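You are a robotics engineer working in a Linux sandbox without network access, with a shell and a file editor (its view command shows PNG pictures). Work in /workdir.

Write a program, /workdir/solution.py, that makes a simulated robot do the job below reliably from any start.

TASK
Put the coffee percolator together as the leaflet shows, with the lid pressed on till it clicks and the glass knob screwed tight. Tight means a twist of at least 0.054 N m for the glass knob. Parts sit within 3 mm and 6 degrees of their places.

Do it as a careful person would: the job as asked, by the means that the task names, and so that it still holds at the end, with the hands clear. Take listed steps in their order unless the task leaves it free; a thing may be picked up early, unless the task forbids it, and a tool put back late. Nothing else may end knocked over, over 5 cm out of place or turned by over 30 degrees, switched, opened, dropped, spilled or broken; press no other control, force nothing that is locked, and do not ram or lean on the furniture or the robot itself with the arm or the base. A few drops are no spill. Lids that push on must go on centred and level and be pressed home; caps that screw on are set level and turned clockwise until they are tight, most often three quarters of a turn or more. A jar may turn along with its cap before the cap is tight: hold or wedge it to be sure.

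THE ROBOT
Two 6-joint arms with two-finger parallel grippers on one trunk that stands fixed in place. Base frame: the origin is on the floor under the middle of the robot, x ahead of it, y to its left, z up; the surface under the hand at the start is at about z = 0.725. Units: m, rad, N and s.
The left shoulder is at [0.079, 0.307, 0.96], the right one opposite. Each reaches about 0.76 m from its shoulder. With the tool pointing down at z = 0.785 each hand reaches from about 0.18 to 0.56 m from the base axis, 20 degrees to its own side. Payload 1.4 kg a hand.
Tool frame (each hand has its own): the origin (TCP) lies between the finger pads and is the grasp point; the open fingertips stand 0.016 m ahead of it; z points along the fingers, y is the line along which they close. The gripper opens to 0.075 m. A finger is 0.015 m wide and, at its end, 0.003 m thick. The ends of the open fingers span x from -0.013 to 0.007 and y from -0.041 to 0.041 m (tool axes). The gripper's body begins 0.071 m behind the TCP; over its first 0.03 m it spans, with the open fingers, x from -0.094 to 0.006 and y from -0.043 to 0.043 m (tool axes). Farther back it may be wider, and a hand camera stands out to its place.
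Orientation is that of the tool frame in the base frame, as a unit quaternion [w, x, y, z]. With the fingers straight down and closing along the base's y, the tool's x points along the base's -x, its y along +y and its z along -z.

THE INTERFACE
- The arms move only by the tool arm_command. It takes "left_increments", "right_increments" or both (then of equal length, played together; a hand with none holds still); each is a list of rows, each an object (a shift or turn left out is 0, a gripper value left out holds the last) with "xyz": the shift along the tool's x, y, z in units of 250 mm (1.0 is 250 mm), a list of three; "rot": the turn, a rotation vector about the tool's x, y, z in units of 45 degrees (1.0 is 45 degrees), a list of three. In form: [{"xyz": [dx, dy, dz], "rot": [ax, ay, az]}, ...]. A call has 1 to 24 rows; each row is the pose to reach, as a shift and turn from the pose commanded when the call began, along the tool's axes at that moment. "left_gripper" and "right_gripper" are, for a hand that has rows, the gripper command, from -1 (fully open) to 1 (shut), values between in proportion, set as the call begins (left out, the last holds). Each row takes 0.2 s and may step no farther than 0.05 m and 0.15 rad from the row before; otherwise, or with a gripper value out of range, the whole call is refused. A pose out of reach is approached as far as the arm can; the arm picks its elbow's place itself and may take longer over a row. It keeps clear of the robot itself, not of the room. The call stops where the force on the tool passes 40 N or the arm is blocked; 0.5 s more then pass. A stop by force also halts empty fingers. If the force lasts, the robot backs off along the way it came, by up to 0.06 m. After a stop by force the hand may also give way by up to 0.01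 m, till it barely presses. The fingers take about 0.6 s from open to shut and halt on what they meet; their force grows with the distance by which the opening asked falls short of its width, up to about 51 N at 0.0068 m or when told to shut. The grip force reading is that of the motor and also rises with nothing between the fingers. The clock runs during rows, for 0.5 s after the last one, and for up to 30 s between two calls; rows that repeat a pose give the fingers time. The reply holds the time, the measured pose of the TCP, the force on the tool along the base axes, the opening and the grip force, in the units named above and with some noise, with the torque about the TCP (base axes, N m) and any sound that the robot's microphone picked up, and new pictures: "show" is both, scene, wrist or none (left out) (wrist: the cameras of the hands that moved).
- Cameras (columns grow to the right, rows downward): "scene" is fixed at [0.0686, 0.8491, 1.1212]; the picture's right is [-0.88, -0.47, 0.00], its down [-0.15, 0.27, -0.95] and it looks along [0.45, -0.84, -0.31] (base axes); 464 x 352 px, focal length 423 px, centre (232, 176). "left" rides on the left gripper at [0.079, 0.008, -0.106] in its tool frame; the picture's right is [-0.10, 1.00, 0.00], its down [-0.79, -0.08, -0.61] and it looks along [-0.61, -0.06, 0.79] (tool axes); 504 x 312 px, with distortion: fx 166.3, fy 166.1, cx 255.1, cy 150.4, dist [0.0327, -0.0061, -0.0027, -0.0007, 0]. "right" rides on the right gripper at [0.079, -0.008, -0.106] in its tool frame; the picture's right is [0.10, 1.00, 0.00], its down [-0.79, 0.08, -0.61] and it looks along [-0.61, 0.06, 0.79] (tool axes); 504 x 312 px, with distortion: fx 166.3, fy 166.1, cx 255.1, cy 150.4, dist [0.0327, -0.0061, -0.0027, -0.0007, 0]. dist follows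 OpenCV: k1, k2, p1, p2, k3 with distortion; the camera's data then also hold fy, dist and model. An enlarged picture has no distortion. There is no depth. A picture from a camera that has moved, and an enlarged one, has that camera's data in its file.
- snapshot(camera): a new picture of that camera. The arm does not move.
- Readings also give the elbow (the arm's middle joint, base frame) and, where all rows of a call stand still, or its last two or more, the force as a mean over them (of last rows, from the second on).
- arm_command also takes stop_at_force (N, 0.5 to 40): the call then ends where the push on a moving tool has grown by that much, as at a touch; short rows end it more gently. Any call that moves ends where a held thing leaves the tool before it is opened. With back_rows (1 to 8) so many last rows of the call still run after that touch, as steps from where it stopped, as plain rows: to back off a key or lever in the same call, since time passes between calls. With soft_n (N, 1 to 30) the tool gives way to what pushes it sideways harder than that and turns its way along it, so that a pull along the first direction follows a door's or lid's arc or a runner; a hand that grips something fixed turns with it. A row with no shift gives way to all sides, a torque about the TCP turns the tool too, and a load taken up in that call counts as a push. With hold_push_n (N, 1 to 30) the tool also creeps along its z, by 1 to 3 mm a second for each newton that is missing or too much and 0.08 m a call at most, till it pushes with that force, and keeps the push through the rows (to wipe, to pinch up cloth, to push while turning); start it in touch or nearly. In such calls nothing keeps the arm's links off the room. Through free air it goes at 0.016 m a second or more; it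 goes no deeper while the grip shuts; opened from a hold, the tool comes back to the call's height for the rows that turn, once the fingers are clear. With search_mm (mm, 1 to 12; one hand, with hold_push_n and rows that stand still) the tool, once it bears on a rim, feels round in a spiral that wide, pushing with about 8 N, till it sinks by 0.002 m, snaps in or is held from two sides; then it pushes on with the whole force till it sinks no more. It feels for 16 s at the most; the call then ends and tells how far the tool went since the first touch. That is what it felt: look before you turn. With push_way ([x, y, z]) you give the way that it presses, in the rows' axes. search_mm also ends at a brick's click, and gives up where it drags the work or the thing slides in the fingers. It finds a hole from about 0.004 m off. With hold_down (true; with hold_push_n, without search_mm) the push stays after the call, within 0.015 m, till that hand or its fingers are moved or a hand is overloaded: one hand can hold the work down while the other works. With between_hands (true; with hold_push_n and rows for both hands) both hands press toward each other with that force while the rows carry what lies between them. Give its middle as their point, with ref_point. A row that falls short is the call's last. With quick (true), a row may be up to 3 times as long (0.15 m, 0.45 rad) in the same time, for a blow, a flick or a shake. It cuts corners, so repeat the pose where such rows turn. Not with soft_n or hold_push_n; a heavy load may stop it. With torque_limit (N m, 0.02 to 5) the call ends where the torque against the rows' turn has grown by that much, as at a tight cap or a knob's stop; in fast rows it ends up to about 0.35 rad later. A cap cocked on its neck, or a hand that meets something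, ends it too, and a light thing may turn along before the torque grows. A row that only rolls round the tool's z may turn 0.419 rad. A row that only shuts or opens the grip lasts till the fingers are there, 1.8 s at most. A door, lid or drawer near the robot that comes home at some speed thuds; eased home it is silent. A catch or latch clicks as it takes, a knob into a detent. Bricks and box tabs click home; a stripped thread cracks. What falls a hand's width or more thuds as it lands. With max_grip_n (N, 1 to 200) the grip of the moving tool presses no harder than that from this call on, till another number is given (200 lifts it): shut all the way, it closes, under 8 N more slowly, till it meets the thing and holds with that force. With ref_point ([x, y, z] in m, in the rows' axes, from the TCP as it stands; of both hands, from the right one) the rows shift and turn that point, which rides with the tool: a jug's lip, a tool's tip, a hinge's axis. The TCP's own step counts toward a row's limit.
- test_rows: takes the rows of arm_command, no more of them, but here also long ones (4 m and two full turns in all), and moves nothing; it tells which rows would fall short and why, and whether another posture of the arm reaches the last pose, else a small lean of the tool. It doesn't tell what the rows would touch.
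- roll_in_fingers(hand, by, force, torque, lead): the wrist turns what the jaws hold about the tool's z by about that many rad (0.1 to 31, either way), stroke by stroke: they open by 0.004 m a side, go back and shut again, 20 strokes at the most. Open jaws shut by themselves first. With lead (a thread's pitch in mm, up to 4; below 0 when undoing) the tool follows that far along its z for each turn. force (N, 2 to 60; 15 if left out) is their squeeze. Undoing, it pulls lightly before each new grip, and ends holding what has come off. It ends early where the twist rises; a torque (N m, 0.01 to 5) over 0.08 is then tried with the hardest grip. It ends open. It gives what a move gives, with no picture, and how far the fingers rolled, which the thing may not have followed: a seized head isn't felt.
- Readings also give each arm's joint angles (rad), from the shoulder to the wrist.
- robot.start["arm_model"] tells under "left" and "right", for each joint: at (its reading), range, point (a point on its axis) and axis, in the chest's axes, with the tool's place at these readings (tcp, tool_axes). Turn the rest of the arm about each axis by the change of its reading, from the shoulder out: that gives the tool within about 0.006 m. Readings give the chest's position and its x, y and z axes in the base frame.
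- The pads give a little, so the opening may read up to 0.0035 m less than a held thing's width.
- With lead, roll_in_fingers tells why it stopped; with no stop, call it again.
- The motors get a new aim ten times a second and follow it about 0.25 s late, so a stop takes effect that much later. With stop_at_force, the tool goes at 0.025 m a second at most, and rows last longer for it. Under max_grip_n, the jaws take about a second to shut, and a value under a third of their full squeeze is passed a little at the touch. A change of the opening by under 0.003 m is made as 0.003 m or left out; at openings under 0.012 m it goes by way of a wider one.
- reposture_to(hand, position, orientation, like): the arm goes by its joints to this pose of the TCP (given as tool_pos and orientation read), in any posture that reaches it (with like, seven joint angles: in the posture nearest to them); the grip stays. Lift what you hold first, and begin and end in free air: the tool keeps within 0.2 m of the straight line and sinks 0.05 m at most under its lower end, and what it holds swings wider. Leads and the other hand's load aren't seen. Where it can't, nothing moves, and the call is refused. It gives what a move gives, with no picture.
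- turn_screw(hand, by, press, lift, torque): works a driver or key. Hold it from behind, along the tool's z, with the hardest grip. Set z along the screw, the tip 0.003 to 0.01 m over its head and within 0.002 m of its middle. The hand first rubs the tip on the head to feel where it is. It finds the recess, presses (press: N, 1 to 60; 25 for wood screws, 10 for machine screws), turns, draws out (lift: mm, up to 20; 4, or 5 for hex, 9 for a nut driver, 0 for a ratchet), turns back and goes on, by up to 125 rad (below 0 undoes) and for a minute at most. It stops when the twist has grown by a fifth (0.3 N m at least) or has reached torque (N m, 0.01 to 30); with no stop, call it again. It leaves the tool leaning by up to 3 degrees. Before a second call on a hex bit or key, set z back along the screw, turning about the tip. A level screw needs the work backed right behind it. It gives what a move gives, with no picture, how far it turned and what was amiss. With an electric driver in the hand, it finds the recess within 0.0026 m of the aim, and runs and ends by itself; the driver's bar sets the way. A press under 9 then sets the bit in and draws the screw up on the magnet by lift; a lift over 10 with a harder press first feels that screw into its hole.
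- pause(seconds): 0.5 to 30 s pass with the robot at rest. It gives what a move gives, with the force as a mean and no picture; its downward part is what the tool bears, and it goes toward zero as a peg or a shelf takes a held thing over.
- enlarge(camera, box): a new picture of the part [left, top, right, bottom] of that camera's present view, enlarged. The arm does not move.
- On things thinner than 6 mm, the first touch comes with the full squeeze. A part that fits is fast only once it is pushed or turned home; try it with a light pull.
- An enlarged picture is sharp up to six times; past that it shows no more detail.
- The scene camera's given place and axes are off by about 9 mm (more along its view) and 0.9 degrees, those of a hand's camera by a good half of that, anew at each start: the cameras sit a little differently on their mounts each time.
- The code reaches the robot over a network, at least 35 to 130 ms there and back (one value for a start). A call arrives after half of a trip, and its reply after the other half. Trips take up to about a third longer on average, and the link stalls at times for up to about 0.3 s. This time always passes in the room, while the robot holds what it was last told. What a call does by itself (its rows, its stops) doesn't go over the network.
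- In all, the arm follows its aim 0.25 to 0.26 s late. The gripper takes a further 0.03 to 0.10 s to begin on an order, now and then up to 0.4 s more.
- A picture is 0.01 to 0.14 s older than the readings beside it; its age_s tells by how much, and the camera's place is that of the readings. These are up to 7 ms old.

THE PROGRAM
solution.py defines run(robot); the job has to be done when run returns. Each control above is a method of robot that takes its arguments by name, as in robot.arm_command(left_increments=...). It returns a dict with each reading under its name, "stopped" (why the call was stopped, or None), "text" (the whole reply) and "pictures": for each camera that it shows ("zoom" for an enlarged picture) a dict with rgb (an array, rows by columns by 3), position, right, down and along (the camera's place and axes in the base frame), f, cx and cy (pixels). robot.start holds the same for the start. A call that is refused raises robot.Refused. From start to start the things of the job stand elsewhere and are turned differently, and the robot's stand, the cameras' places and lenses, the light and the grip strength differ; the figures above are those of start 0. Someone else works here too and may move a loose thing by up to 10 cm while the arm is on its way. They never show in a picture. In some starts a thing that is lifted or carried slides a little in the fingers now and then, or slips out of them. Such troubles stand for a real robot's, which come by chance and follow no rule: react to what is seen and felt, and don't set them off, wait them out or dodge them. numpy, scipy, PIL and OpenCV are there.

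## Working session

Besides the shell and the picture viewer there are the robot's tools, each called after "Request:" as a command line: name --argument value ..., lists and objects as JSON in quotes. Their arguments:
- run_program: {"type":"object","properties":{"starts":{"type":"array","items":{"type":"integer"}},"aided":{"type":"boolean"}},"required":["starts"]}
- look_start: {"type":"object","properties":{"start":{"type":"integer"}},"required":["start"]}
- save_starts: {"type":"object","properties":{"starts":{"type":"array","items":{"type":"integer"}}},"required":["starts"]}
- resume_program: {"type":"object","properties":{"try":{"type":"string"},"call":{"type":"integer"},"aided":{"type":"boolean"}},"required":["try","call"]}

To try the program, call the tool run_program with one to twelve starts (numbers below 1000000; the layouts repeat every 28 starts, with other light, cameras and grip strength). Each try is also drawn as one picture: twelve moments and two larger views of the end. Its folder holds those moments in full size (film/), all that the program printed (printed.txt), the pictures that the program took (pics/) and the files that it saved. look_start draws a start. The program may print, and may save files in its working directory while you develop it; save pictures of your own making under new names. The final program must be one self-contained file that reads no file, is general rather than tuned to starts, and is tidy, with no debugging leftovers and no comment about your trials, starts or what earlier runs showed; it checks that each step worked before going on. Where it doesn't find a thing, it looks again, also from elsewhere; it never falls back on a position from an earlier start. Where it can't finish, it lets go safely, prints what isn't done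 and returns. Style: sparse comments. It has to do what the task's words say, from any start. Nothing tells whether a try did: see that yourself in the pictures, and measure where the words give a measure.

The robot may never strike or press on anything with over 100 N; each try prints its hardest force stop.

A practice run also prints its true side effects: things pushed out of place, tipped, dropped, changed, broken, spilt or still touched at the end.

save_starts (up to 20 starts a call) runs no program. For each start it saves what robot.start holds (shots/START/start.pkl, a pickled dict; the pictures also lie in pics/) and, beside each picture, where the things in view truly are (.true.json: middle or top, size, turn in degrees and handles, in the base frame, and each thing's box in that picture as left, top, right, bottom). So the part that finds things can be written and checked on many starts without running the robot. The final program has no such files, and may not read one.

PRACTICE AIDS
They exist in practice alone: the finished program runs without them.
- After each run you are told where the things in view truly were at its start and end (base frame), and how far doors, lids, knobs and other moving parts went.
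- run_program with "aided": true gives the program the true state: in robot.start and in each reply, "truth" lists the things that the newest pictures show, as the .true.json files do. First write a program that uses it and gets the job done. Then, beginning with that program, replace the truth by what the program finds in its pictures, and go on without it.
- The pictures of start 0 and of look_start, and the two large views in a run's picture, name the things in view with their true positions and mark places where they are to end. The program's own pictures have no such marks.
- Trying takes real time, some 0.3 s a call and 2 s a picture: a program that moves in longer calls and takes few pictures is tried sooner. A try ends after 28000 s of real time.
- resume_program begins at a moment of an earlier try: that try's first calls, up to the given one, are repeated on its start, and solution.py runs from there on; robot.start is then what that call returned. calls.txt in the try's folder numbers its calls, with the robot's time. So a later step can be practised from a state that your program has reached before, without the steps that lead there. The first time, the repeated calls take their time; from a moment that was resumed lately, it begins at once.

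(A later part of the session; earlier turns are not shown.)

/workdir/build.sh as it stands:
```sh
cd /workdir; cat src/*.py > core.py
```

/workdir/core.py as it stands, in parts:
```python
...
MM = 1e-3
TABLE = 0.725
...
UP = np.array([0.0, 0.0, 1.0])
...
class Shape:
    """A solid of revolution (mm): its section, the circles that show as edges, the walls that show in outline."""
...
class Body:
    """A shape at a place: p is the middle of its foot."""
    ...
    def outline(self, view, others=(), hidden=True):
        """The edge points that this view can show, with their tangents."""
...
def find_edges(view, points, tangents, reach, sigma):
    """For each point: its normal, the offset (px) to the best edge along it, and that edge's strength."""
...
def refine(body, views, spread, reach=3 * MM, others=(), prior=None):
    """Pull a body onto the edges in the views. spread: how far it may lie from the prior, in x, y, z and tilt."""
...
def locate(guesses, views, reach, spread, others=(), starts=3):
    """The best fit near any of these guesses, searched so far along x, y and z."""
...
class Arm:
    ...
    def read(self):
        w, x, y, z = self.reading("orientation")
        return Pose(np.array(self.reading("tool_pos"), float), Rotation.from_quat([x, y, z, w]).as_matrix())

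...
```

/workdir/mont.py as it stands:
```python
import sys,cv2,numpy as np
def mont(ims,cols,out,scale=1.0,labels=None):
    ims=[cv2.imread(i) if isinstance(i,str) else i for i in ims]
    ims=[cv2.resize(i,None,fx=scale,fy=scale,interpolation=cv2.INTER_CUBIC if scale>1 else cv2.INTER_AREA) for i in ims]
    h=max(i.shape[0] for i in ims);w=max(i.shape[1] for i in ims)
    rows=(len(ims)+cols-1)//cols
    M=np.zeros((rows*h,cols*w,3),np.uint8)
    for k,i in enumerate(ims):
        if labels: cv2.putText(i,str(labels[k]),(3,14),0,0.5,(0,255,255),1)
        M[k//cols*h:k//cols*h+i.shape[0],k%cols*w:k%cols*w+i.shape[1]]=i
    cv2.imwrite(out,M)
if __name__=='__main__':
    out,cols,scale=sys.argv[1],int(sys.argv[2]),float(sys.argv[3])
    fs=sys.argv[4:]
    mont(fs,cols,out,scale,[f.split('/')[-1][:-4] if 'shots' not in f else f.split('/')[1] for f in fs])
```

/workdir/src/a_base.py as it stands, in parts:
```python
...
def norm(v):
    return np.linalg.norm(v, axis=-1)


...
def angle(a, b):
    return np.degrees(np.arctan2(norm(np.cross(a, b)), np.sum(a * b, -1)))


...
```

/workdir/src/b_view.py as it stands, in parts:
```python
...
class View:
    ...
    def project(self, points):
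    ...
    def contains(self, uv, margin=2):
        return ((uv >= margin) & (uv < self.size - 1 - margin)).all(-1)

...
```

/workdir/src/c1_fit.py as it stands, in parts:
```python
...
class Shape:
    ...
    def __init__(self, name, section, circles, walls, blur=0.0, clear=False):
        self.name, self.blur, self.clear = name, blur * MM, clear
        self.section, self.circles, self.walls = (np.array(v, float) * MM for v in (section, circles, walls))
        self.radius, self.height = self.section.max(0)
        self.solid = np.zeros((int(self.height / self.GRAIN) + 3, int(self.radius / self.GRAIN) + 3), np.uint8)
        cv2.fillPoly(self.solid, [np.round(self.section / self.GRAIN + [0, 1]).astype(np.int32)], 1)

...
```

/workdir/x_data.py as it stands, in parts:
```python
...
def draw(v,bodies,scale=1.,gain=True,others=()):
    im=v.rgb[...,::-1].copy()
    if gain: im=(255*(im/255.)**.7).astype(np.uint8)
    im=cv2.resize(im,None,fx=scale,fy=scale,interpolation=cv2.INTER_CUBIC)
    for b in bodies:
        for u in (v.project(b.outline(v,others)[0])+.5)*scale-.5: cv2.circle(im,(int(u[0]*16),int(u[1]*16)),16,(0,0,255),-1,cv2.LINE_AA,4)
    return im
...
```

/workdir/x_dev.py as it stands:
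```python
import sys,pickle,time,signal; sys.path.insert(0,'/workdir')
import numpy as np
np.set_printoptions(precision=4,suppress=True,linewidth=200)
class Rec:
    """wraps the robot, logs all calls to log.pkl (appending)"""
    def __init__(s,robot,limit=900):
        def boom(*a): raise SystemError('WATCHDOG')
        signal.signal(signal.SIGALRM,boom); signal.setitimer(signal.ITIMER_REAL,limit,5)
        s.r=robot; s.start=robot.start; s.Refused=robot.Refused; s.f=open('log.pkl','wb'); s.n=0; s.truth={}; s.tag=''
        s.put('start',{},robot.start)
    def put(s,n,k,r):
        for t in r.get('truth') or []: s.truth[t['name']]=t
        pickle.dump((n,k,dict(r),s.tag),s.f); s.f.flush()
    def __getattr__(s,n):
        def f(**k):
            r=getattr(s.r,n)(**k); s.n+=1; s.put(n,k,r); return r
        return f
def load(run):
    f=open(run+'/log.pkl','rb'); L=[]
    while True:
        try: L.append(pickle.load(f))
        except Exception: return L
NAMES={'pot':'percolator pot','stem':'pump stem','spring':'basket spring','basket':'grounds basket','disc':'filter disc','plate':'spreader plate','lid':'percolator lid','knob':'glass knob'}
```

View /workdir/v/a.png

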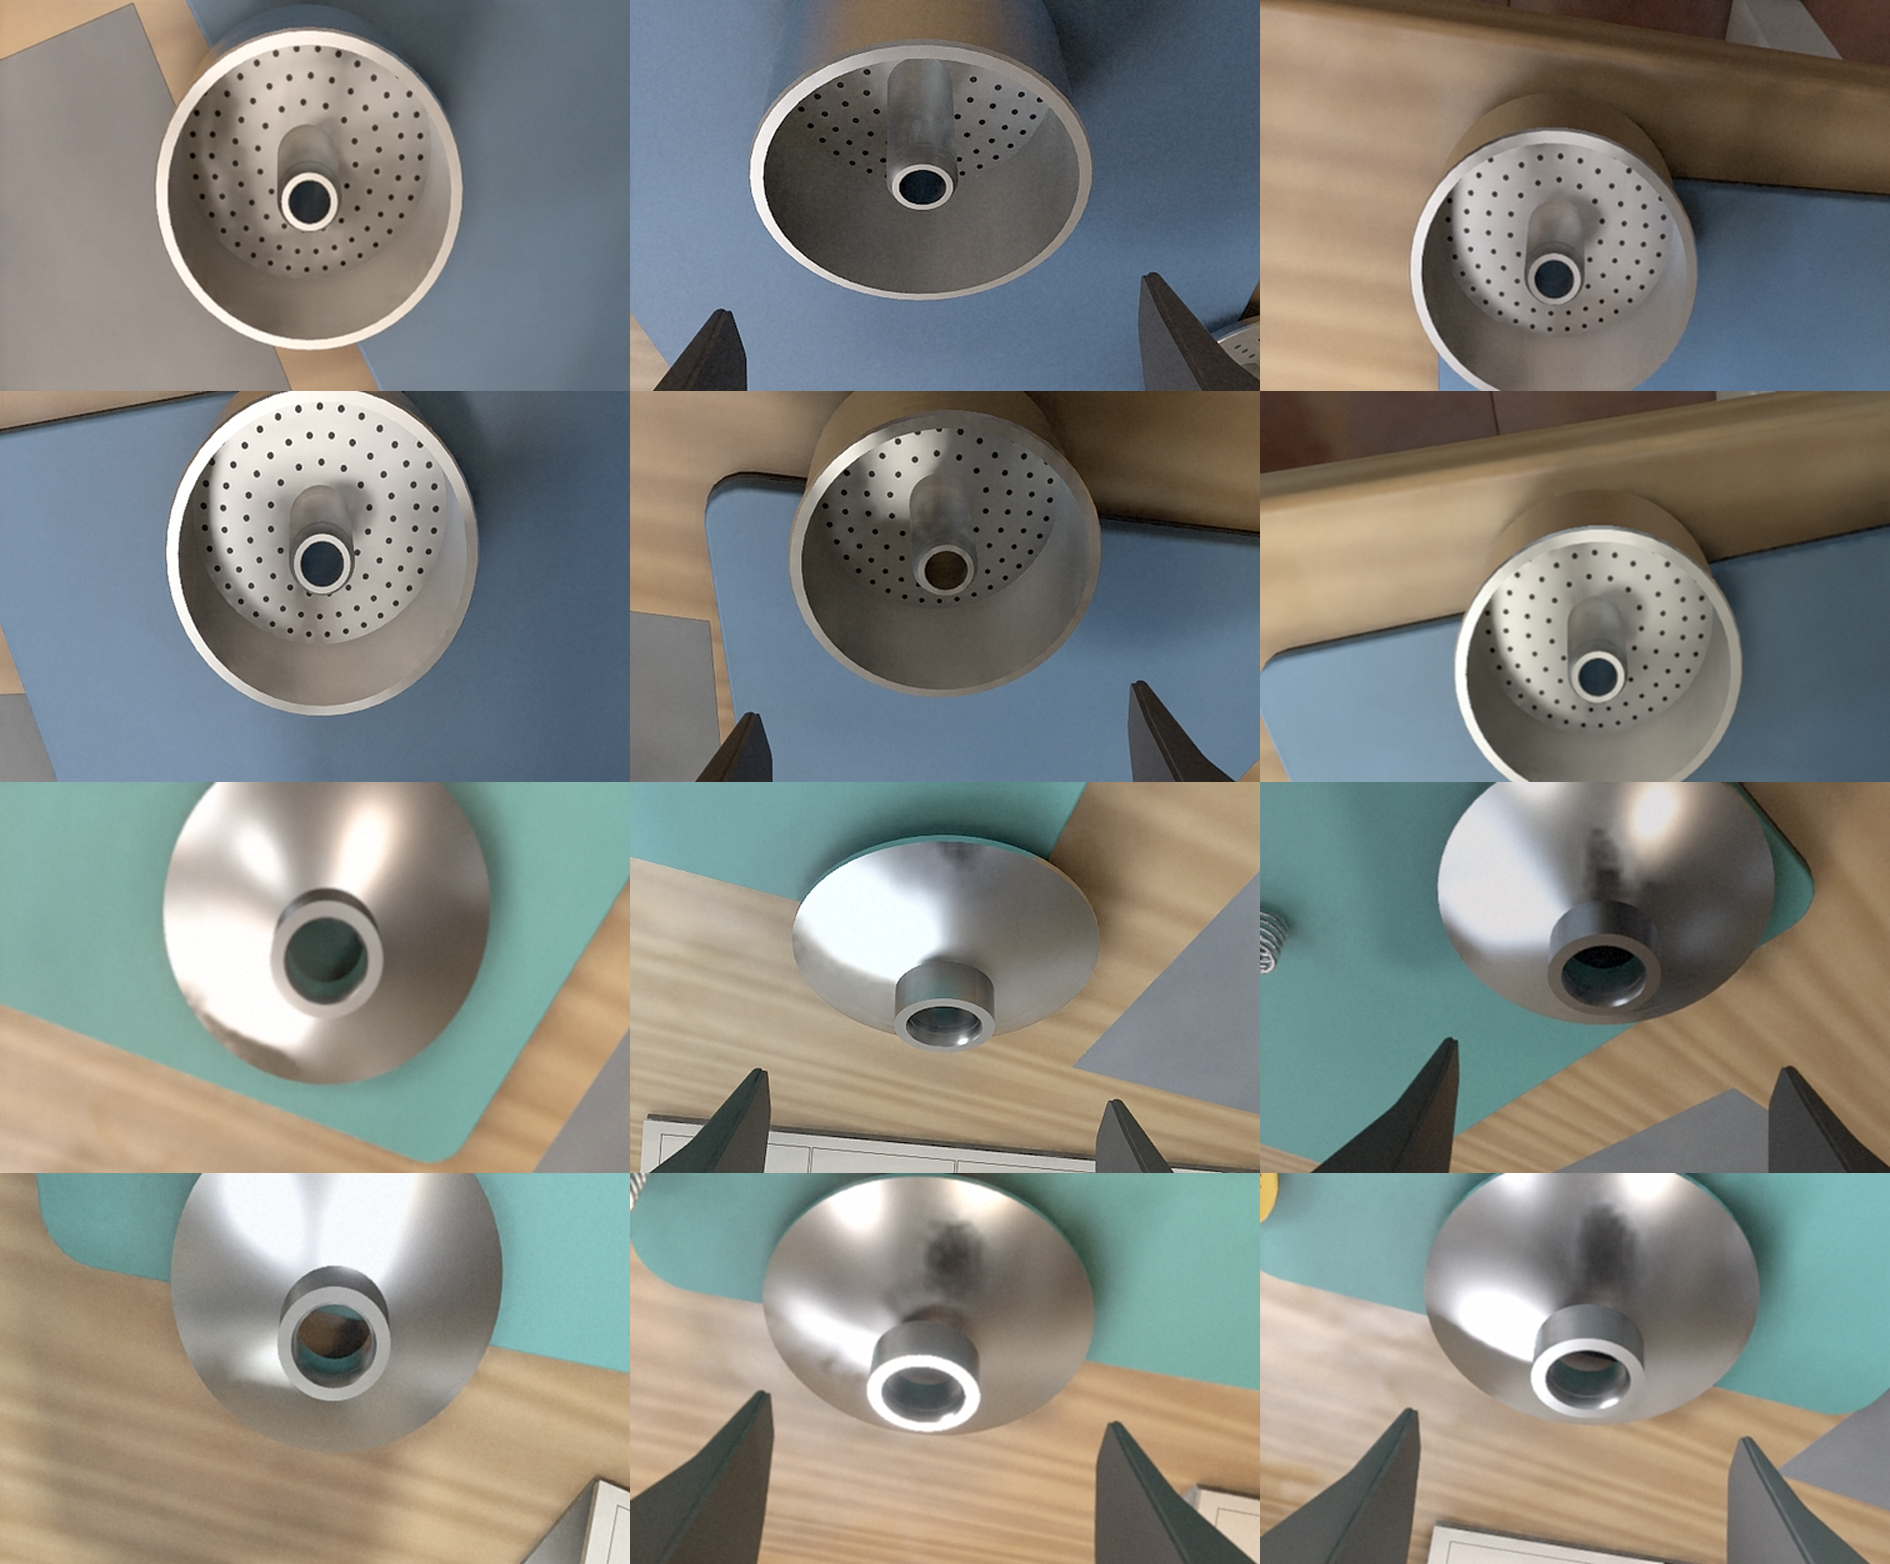

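View /workdir/v/b.png

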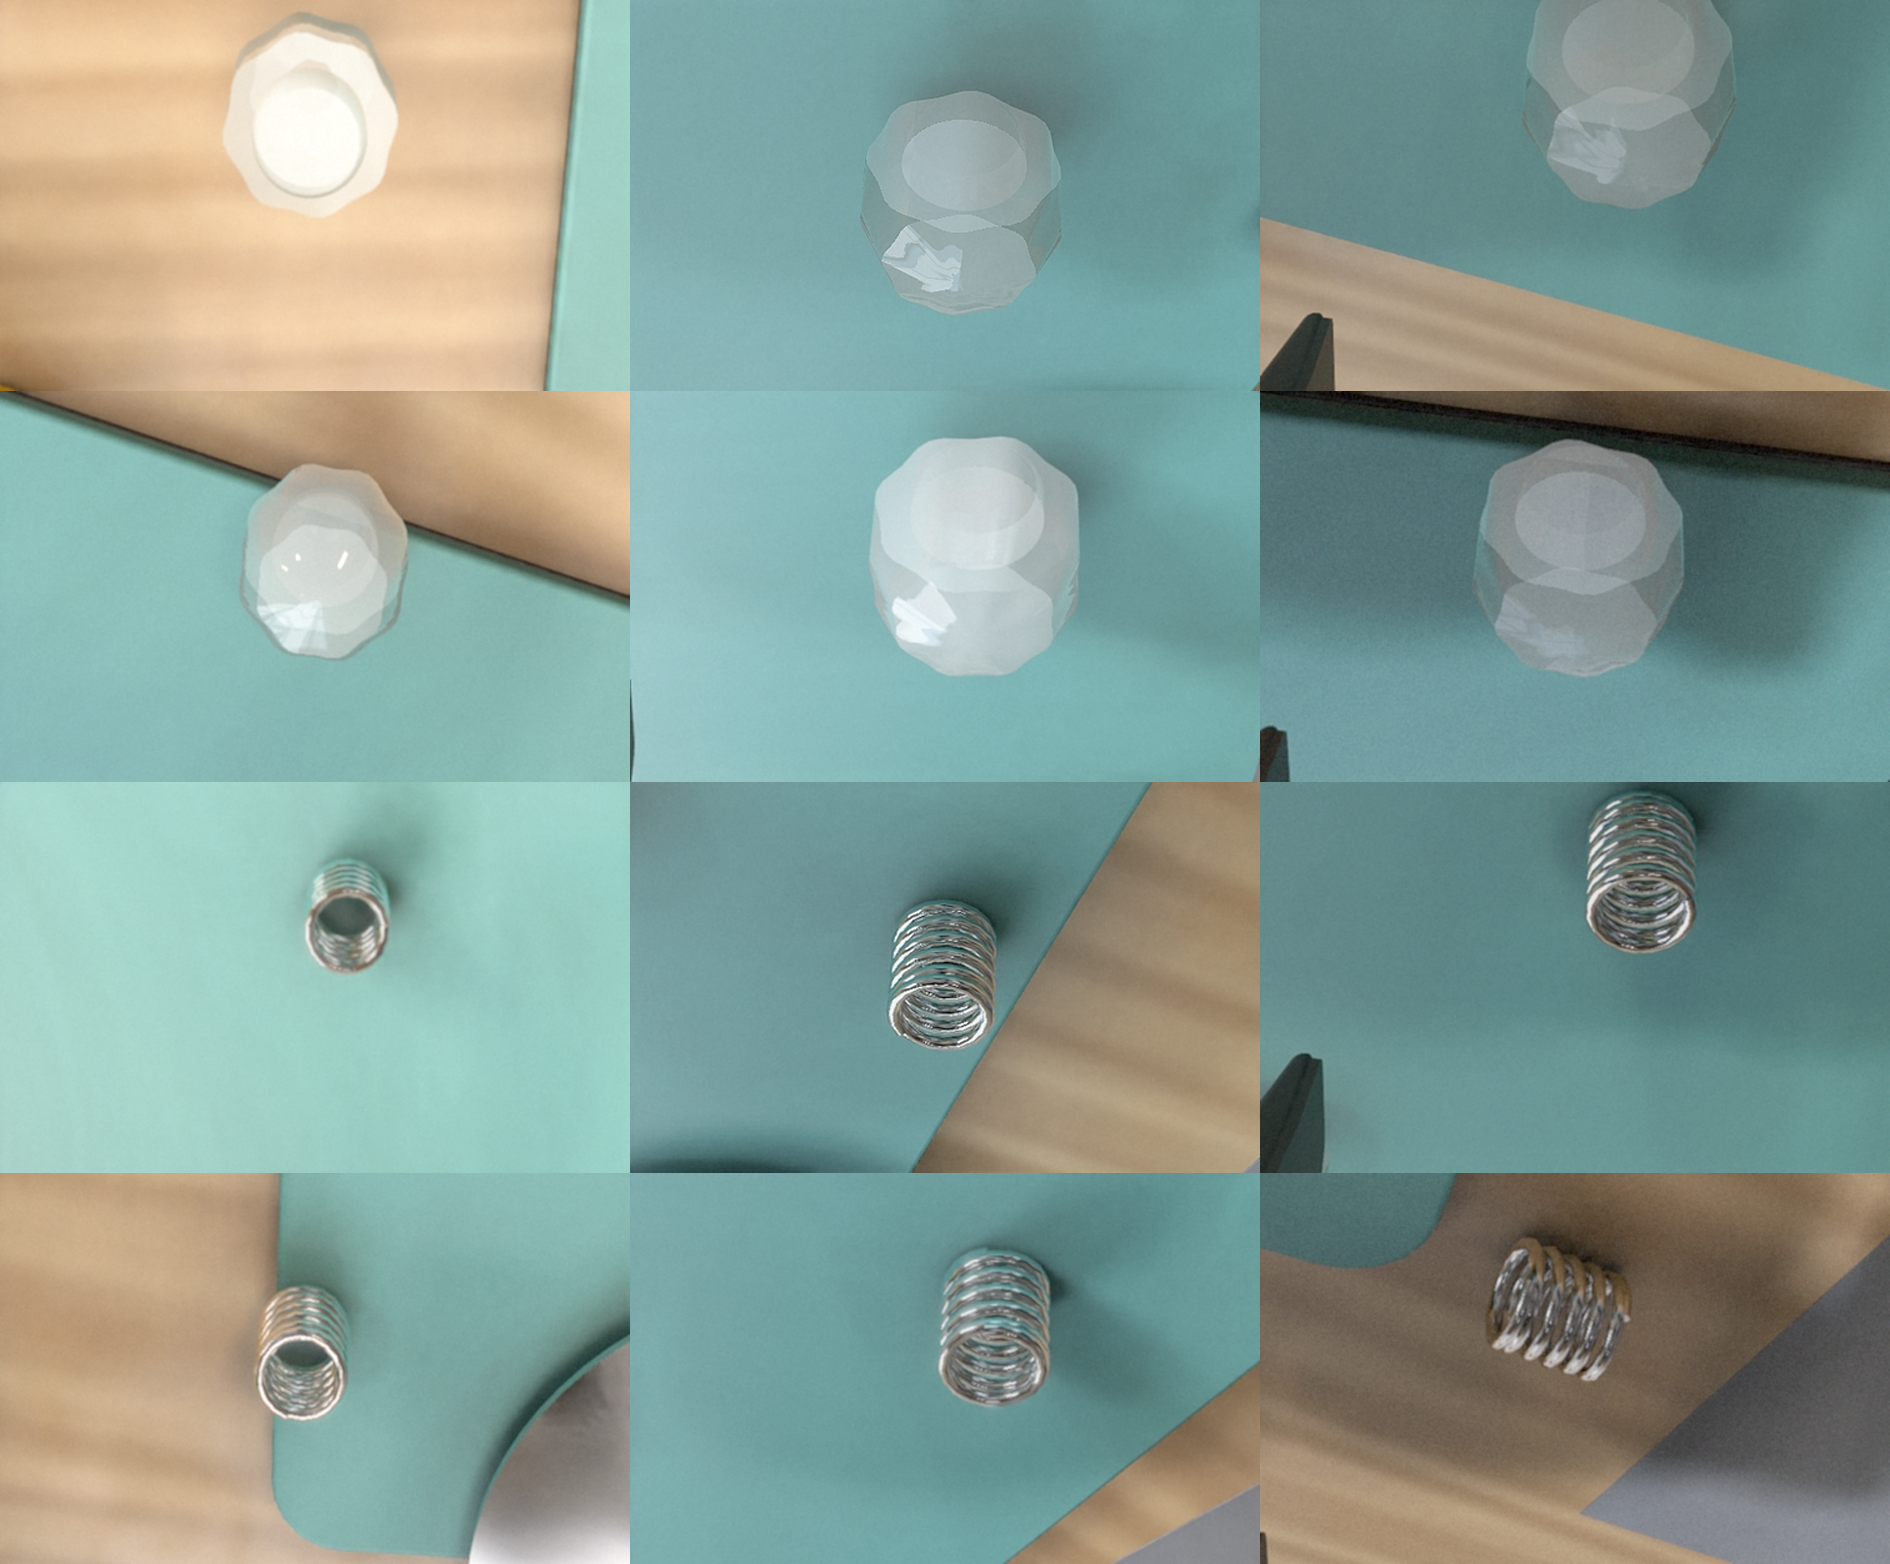

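```bash
cd /workdir; export OMP_NUM_THREADS=1; cat > x_dim.py <<'E'
from x_data import *
D=pickle.load(open('parts.pkl','rb'))
M={
'pot':(dict(ro=48.5,ri=45.5,rb=52,rw=47.5,h=135),lambda ro,ri,rb,rw,h:([(0,0),(rb,0),(rw,h-3),(ro,h-3),(ro,h),(ri,h),(49.5,5),(0,5)],[(ro,h),(ri,h),(rb,0)],[(rb,2,rw,130)]),{}),
'stem':(dict(rb=24,zb=2,r=4,rc=8,zc=55,rt=3.2,h=142,ri=2.4),lambda rb,zb,r,rc,zc,rt,h,ri:([(0,0),(rb,0),(rb,zb),(r,10),(r,zc-2),(rc,zc-2),(rc,zc),(r,zc),(r,h-4),(rt,h),(0,h)],[(rb,0),(rb,zb),(rc,zc),(ri,h)],[(r,12,r,52),(r,57,r,137)]),{}),
'spring':(dict(ro=8,ri=6.3,zt=15.3,zb=.7),lambda ro,ri,zt,zb:([(ri,0),(ro,0),(ro,16),(ri,16)],[(ro,zt),(ri,zt),(ro,zb)],[(ro,1,ro,15)]),dict(blur=.3)),
'basket':(dict(ro=35.5,ri=32.5,h=40,rb=33.5,to=6.3,ti=4.8,zt=40),lambda ro,ri,h,rb,to,ti,zt:([(ti,0),(rb,0),(ro-1,h-2),(ro,h-2),(ro,h),(ri,h),(rb-2,2),(7.5,2),(7.5,zt-3),(to,zt),(ti,zt)],[(ro,h),(ri,h),(rb,0),(to,zt),(ti,zt)],[(rb,1,ro-1,h-3)]),{}),
'disc':(dict(ro=27.5,z=1.5,ho=12.5,hi=9.5,h=11),lambda ro,z,ho,hi,h:([(hi,0),(ro,0),(ro,z),(ho,z),(ho,h),(hi,h)],[(ro,z-.5),(ho,z),(ho,h),(hi,h)],[(ho,2,ho,10)]),{}),
'plate':(dict(ro=37,z=6,ho=8.5,hi=5.5,h=18,zh=7,zi=17.5),lambda ro,z,ho,hi,h,zh,zi:([(hi,0),(31,0),(31,z-2),(ro,z-2),(ro,z),(ho,zh),(ho,h),(hi,h)],[(ro,z),(ho,h),(hi,zi),(ho,zh)],[(ho,zh+1,ho,17)]),{}),
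'lid':(dict(ro=48.5,z=9,ho=14,hi=10.5,h=33,zh=21),lambda ro,z,ho,hi,h,zh:([(hi,0),(44,0),(44,z-2),(ro,z-2),(ro,z),(ho,zh),(ho,h),(hi,h)],[(ro,z),(ho,h),(hi,h),(ho,zh)],[(ho,zh+1,ho,32)]),{}),
'knob':(dict(rp=10,zp=8,r1=15.4,r2=14.5,z2=22,r3=11,z3=29),lambda rp,zp,r1,r2,z2,r3,z3:([(0,0),(rp,0),(rp,zp),(r1,zp),(r2,z2),(r3,z3),(0,31)],[(rp,zp),(r1,zp),(r3,z3)],[(r1,zp+1,r2,z2),(r2,z2,r3,z3)]),dict(blur=.5,clear=True)),
}
def make(n,P): return Shape(n,*M[n][1](**P),**M[n][2])
def pts(b,v):
    return b.outline(v,hidden=False)[0]
for n in sys.argv[1:]:
    P=dict(M[n][0]); P0=dict(P); S=make(n,P); I=[]
    for r,vs in D[n].items():
        T=vs[-1].truth[n]
        if 30<T['tilt']<170: continue
        if norm(np.array(vs[0].truth[n]['centre'])-T['centre'])>.003: vs=vs[-1:]
        ax=-UP if T['tilt']>170 else UP; g=Body(S,np.array(T['centre'])-ax*S.height/2,ax)
        if n=='pot': g=Body(S,np.r_[T['centre'][:2],TABLE])
        level=T['tilt']<1.5 or T['tilt']>178
        sp=(.02,.02,.003,1.5 if level else 15)
        b=locate([g],vs,(.025,.025,0),sp); I.append([vs,b,g,sp,r])
    for it,span in enumerate((10,8,6,4,3,3,2.5,2.5)):
        S=make(n,P); keys=list(P); H=np.eye(len(keys))/3**2; G=-np.array([P[k]-P0[k] for k in keys])/3**2; keep=[]
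        for i in I:
            vs,b,g,sp,r=i; b=i[1]=refine(Body(S,b.p,b.axis),vs,sp,1.5*MM,prior=Body(S,g.p,g.axis))
            if b.score<.25: continue
            Js=[];O=[];W=[]
            for v in vs:
                al,ta=b.outline(v,hidden=False); vis=b.outline(v)[0]; m=(norm(al[:,None]-vis).min(1)<1e-9) if len(vis) else np.zeros(len(al),bool)
                if m.sum()<8: continue
                uv,nn,o,s=find_edges(v,al[m],ta[m],span,max(1,span/5)); J=[]
                for k in keys:
                    for d in(.01,-.01):
                        q=pts(Body(make(n,{**P,k:P[k]+d}),b.p,b.axis),v)
                        if len(q)==len(al): break
                    J.append(((v.project(q[m])-uv)*nn).sum(1)/d)
                for mo in [*np.eye(3),*(np.cross(e,al[m]-b.p) for e in b.R.T[:2])]: J.append(((v.project(al[m]+1e-5*mo)-uv)*nn).sum(1)/1e-5)
                Js.append(np.array(J).T); O.append(o); W.append(.3*s/((.3*span)**2+o*o))
            J=np.vstack(Js); o=np.concatenate(O); w=np.concatenate(W); A=J.T@(J*w[:,None]); a=J.T@(w*o); k=len(keys)
            wt=1/np.array([*sp[:3],np.radians(sp[3]),np.radians(sp[3])])**2
            A[k:,k:]+=np.diag(wt); a[k:]-=wt*np.r_[b.p-g.p,np.cross(g.axis,b.axis)@b.R[:,:2]]
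            Ki=np.linalg.inv(A[k:,k:]); H+=A[:k,:k]-A[:k,k:]@Ki@A[k:,:k]; G+=a[:k]-A[:k,k:]@Ki@a[k:]
        d=np.linalg.solve(H,G)
        P={k:P[k]+x for k,x in zip(keys,d)}
    print(n,{k:round(v,2) for k,v in P.items()},'sd',np.sqrt(np.diag(np.linalg.inv(H))).round(2))
    print('  dz',np.round([(i[1].p-i[2].p)[2]*1000 for i in I],1),'tilt',np.round([angle(i[1].axis,i[2].axis) for i in I],1),'sc',np.round([i[1].score for i in I],2))
    mont([draw(i[0][-(k%2)],[i[1]]) for k,i in enumerate(I[:8])],4,f'v/dim_{n}.png',1)
E
time timeout 550 python3 x_dim.py pot stem spring basket disc plate lid knob; python3 mont.py v/a.png 1 1 v/dim_{basket,plate}.png;  python3 mont.py v/b.png 1 1 v/dim_{lid,disc}.png
```

```text
pot {'ro': np.float64(48.23), 'ri': np.float64(45.14), 'rb': np.float64(52.34), 'rw': np.float64(47.16), 'h': np.float64(131.32)} sd [0.03 0.03 0.12 0.09 0.87]
  dz [-0.2 -0.8  0.5  1.8 -0.8 -0.2  0.4 -0.4 -1.2 -5.7 -1.9  1.1] tilt [1.3 1.6 0.4 0.9 1.  0.5 0.2 1.2 0.8 1.  2.6 0.7] sc [0.7  0.43 0.58 0.71 0.48 0.69 0.1  0.64 0.61 0.62 0.63 0.73]
stem {'rb': np.float64(24.02), 'zb': np.float64(-0.01), 'r': np.float64(4.38), 'rc': np.float64(8.46), 'zc': np.float64(58.79), 'rt': np.float64(3.2), 'h': np.float64(144.01), 'ri': np.float64(3.54)} sd [0.06 0.15 0.03 0.06 0.44 3.   0.68 0.18]
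  dz [-3.6  1.2  0.8 -2.8 -2.4 -3.1  1.   3.4  1. ] tilt [0.6 0.2 0.3 0.3 1.9 0.4 0.1 0.5 0.5] sc [0.77 0.63 0.81 0.75 0.62 0.5  0.78 0.5  0.83]
spring {'ro': np.float64(7.29), 'ri': np.float64(6.59), 'zt': np.float64(8.91), 'zb': np.float64(-4.48)} sd [0.03 0.04 1.01 1.02]
  dz [ 1.7 -3.8 -3.1 -1.9 -1.3 -2.8 -0.7] tilt [1.5 1.  1.  0.4 0.1 1.3 0.9] sc [0.71 0.8  0.71 0.56 0.61 0.61 0.76]
basket {'ro': np.float64(35.89), 'ri': np.float64(33.22), 'h': np.float64(38.27), 'rb': np.float64(33.75), 'to': np.float64(6.62), 'ti': np.float64(4.97), 'zt': np.float64(35.3)} sd [0.02 0.02 0.21 0.06 0.02 0.03 0.21]
  dz [-1.9 -2.9  2.7  2.2  2.7  1.1 -0.4  1.3 -0.3 -4.9 -3.7  3.4] tilt [ 0.9  1.   0.1  0.4 10.1  0.3  0.3  9.7  1.3  1.   0.3 11.9] sc [0.59 0.68 0.81 0.89 0.73 0.83 0.79 0.65 0.58 0.57 0.81 0.61]
disc {'ro': np.float64(28.33), 'z': np.float64(1.23), 'ho': np.float64(12.39), 'hi': np.float64(9.5), 'h': np.float64(9.94)} sd [0.03 0.93 0.03 3.   0.93]
  dz [ 3.2  1.9 -1.1  2.2  1.7 -1.2 -2.3 -3.4 -1.4] tilt [ 0.8  1.4  1.1 16.4  0.6 13.4  0.4  0.9  0.6] sc [0.74 0.76 0.54 0.92 0.51 0.74 0.81 0.79 0.8 ]
plate {'ro': np.float64(37.37), 'z': np.float64(3.57), 'ho': np.float64(8.99), 'hi': np.float64(5.5), 'h': np.float64(14.77), 'zh': np.float64(3.72), 'zi': np.float64(17.5)} sd [0.04 0.92 0.06 3.   0.92 0.92 3.  ]
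  dz [ 0.5 -0.9 -2.4 -0.3 -1.6 -1.8 -7.4 -0.4  3.4] tilt [ 0.7  9.8  0.4  0.6  0.4  0.8  0.1  0.1 12.7] sc [0.67 0.38 0.51 0.56 0.56 0.79 0.57 0.13 0.52]
lid {'ro': np.float64(49.4), 'z': np.float64(6.19), 'ho': np.float64(14.9), 'hi': np.float64(10.55), 'h': np.float64(30.1), 'zh': np.float64(17.14)} sd [0.04 0.87 0.04 0.04 0.87 0.88]
  dz [ 0.8 -0.5  0.7 -5.4 -0.9 -0.7 -1.5 -1.2 -1.8] tilt [0.5 5.  0.4 2.5 0.7 1.  0.9 1.7 0.9] sc [0.41 0.29 0.48 0.38 0.38 0.54 0.56 0.38 0.46]
knob {'rp': np.float64(10.06), 'zp': np.float64(6.87), 'r1': np.float64(15.32), 'r2': np.float64(15.01), 'z2': np.float64(20.12), 'r3': np.float64(11.4), 'z3': np.float64(27.71)} sd [0.04 0.91 0.03 0.1  0.95 0.03 0.91]
  dz [-1.1 -5.1 -1.6  0.9  2.8  0.5 -3.6  0.7] tilt [0.2 0.1 0.7 0.5 1.  0.3 1.  0.7] sc [0.44 0.49 0.42 0.52 0.44 0.52 0.46 0.6 ]
real	1m2.338s
user	0m59.414s
sys	0m2.101s
```

View /workdir/v/a.png

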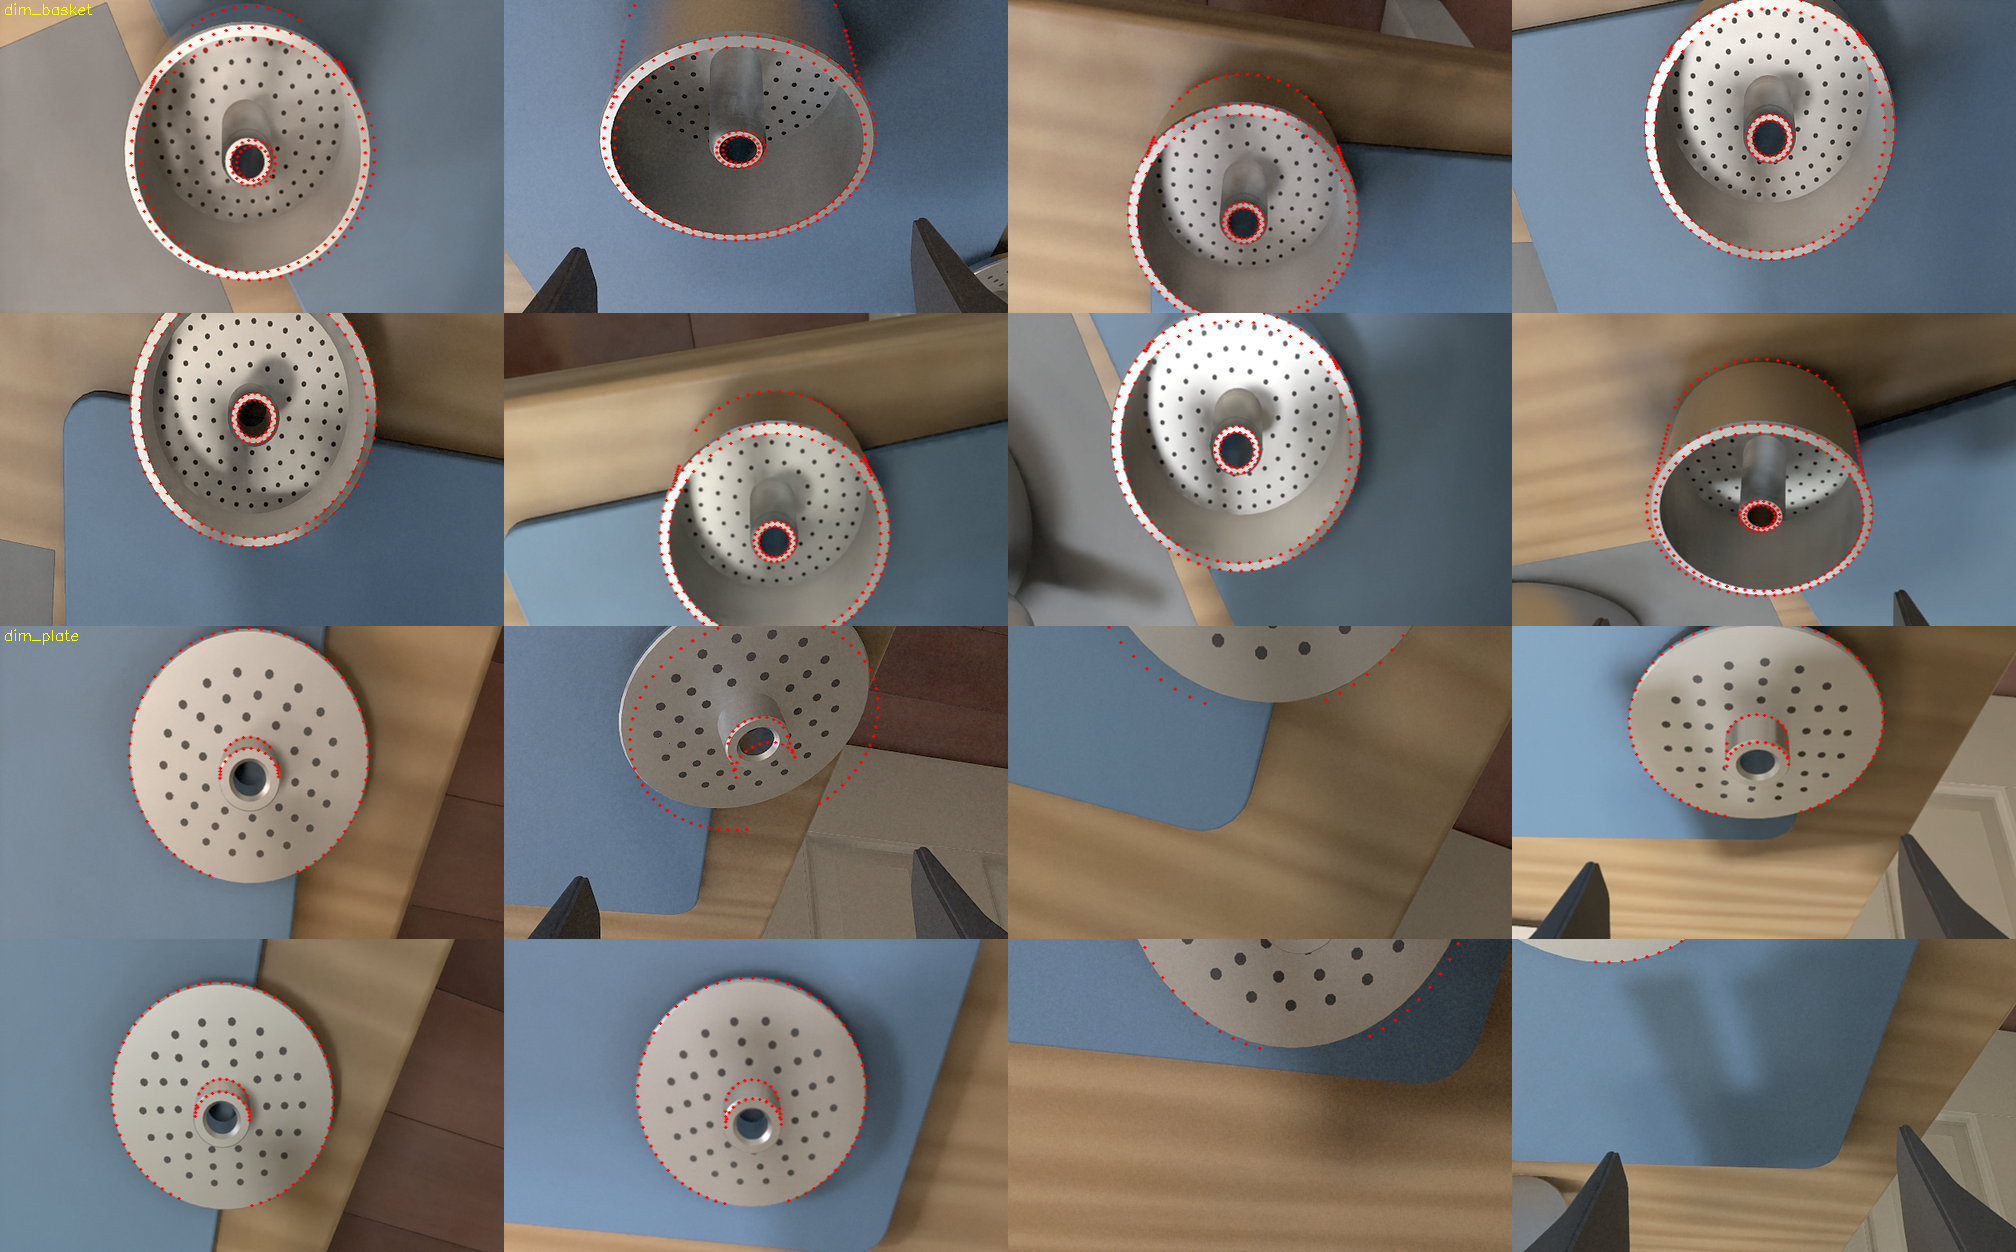

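```bash
cd /workdir; export OMP_NUM_THREADS=1; sed -i 's|np.zeros((int(self.height / self.GRAIN) + 3, int(self.radius / self.GRAIN) + 3), np.uint8)|np.zeros((int(self.height / self.GRAIN) + 4, int(self.radius / self.GRAIN) + 4), np.uint8)|' src/c1_fit.py; ./build.sh
python3 - <<'E'
s=open('x_dim.py').read()
s=s.replace("sp=(.02,.02,.003,1.5 if level else 15)","sp=(.02,.02,.01,1.5 if level else 15)")
s=s.replace("H=np.eye(len(keys))/3**2; G=-np.array([P[k]-P0[k] for k in keys])/3**2;","sd=np.array([.01 if (n,k) in FIX else 3 for k in keys]); H=np.diag(1/sd**2); G=-np.array([P[k]-P0[k] for k in keys])/sd**2;")
s=s.replace("def make(","FIX=[('pot','h'),('disc','h'),('plate','h'),('lid','h'),('spring','zt'),('stem','zb'),('knob','zp')]\ndef make(")
s=s.replace("{k:round(v,2) for","{k:round(float(v),2) for").replace("dict(ro=35.5,ri=32.5,h=40,rb=33.5,to=6.3,ti=4.8,zt=40)","dict(ro=35.9,ri=33.2,h=39,rb=33.7,to=6.6,ti=5,zt=36)")
s=s.replace("dict(ro=48.5,z=9,ho=14,hi=10.5,h=33,zh=21)","dict(ro=49.4,z=9.1,ho=14.9,hi=10.5,h=33,zh=20)").replace("dict(ro=8,ri=6.3,zt=15.3,zb=.7)","dict(ro=7.3,ri=5.5,zt=15,zb=1)")
s=s.replace("dict(rb=24,zb=2,r=4,rc=8,zc=55,rt=3.2,h=142,ri=2.4)","dict(rb=24,zb=1,r=4.4,rc=8.5,zc=59,rt=3.2,h=142,ri=3)")
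s=s.replace("[(rb,0),(rb,zb),(rc,zc),(ri,h)],[(r,12,r,52),(r,57,r,137)]","[(rb,zb),(rc,zc),(ri,h)],[(r,12,r,55),(r,61,r,137)]")
s=s.replace("        ax=-UP if","        if not all(v.contains(v.project(np.array(T['centre'])+[0,0,.06*(n=='pot')]),10) for v in vs): vs=vs[:1]\n        ax=-UP if")
s=s.replace("dict(rp=10,zp=8,r1=15.4,r2=14.5,z2=22,r3=11,z3=29)","dict(rp=10,zp=7,r1=15.4,r2=15,z2=20,r3=11.4,z3=28)")
open('x_dim.py','w').write(s)
E
time timeout 550 python3 x_dim.py pot stem spring basket disc plate lid knob; python3 mont.py v/a.png 1 1 v/dim_{stem,spring,knob}.png;  python3 mont.py v/b.png 1 1 v/dim_{lid,disc,pot}.png
```

```text
pot {'ro': 47.98, 'ri': 45.07, 'rb': 52.4, 'rw': 47.59, 'h': 135.0} sd [0.03 0.03 0.11 0.06 0.01]
  dz [-2.6 -4.6 -2.8 -1.6 -4.6 -3.6  6.5 -3.9 -4.  -8.1 -3.9 -1.9] tilt [1.4 1.  0.2 0.5 1.  0.2 0.4 1.  0.9 1.9 1.6 0.5] sc [0.75 0.59 0.57 0.71 0.64 0.68 0.18 0.63 0.71 0.64 0.61 0.76]
stem {'rb': 24.17, 'zb': 1.0, 'r': 4.45, 'rc': 8.54, 'zc': 59.88, 'rt': 3.2, 'h': 141.75, 'ri': 2.25} sd [0.08 0.01 0.03 0.06 0.49 3.   0.82 0.05]
  dz [-6.3 -1.2 -2.8 -5.  -4.4 -5.9 -1.6 -7.4 -1. ] tilt [0.8 0.1 0.3 0.5 0.3 0.5 0.1 1.6 0.4] sc [0.8  0.64 0.83 0.75 0.65 0.51 0.79 0.5  0.87]
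spring {'ro': 7.05, 'ri': 5.62, 'zt': 15.0, 'zb': 0.47} sd [0.02 0.03 0.01 0.12]
  dz [ 1.1 -3.6 -1.1 -3.6  1.5 -3.2  3. ] tilt [1.2 0.9 0.6 1.4 2.3 0.9 0.4] sc [0.71 0.79 0.72 0.77 0.71 0.7  0.87]
basket {'ro': 35.94, 'ri': 33.27, 'h': 37.28, 'rb': 33.89, 'to': 6.62, 'ti': 4.97, 'zt': 34.32} sd [0.02 0.02 0.21 0.06 0.02 0.03 0.22]
  dz [-1.6 -2.4  3.1  2.5  3.4  1.4  0.2  1.6  0.9 -4.4 -3.   3.9] tilt [ 2.7  1.1  0.3  0.4 10.   0.4  0.4 10.   1.1  1.1  0.2 12.1] sc [0.58 0.68 0.82 0.89 0.68 0.83 0.8  0.66 0.59 0.57 0.82 0.62]
disc {'ro': 28.31, 'z': 2.4, 'ho': 12.31, 'hi': 9.38, 'h': 11.0} sd [0.02 0.05 0.02 0.03 0.01]
  dz [ 2.1  1.  -2.   8.3  0.4 -2.4 -3.5 -4.6 -2.5] tilt [ 0.4  1.1  0.6  9.4  0.3 12.8  0.3  0.5  0.5] sc [0.71 0.71 0.52 0.46 0.54 0.75 0.8  0.74 0.77]
plate {'ro': 37.37, 'z': 6.89, 'ho': 8.92, 'hi': 5.2, 'h': 18.0, 'zh': 6.92, 'zi': 16.37} sd [0.04 0.12 0.03 0.12 0.01 0.19 0.26]
  dz [ -2.8  -0.2  -6.6  -3.5  -4.3  -4.9 -11.3  -5.9   0.4] tilt [ 0.5  8.6  0.1  0.6  0.1  0.8  0.4  0.1 12.7] sc [0.69 0.3  0.25 0.53 0.58 0.78 0.4  0.16 0.54]
lid {'ro': 49.53, 'z': 8.28, 'ho': 15.92, 'hi': 11.55, 'h': 33.0, 'zh': 20.05} sd [0.04 0.11 0.03 0.04 0.01 0.12]
  dz [-1.  -1.4 -1.6 -1.  -3.5 -3.  -3.9 -4.8 -6.8] tilt [0.4 5.  0.1 0.5 0.2 0.8 0.3 0.4 1.1] sc [0.5  0.27 0.58 0.46 0.53 0.69 0.7  0.52 0.51]
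knob {'rp': 10.11, 'zp': 7.0, 'r1': 15.36, 'r2': 15.31, 'z2': 19.32, 'r3': 11.5, 'z3': 27.8} sd [0.04 0.01 0.03 0.1  0.33 0.03 0.11]
  dz [-1.  -5.6 -2.2  0.7  3.   0.3 -4.2  0.6] tilt [0.4 0.3 0.9 0.6 1.  0.4 1.2 0.8] sc [0.46 0.51 0.42 0.52 0.44 0.52 0.46 0.58]
real	1m3.066s
user	1m0.212s
sys	0m2.074s
```

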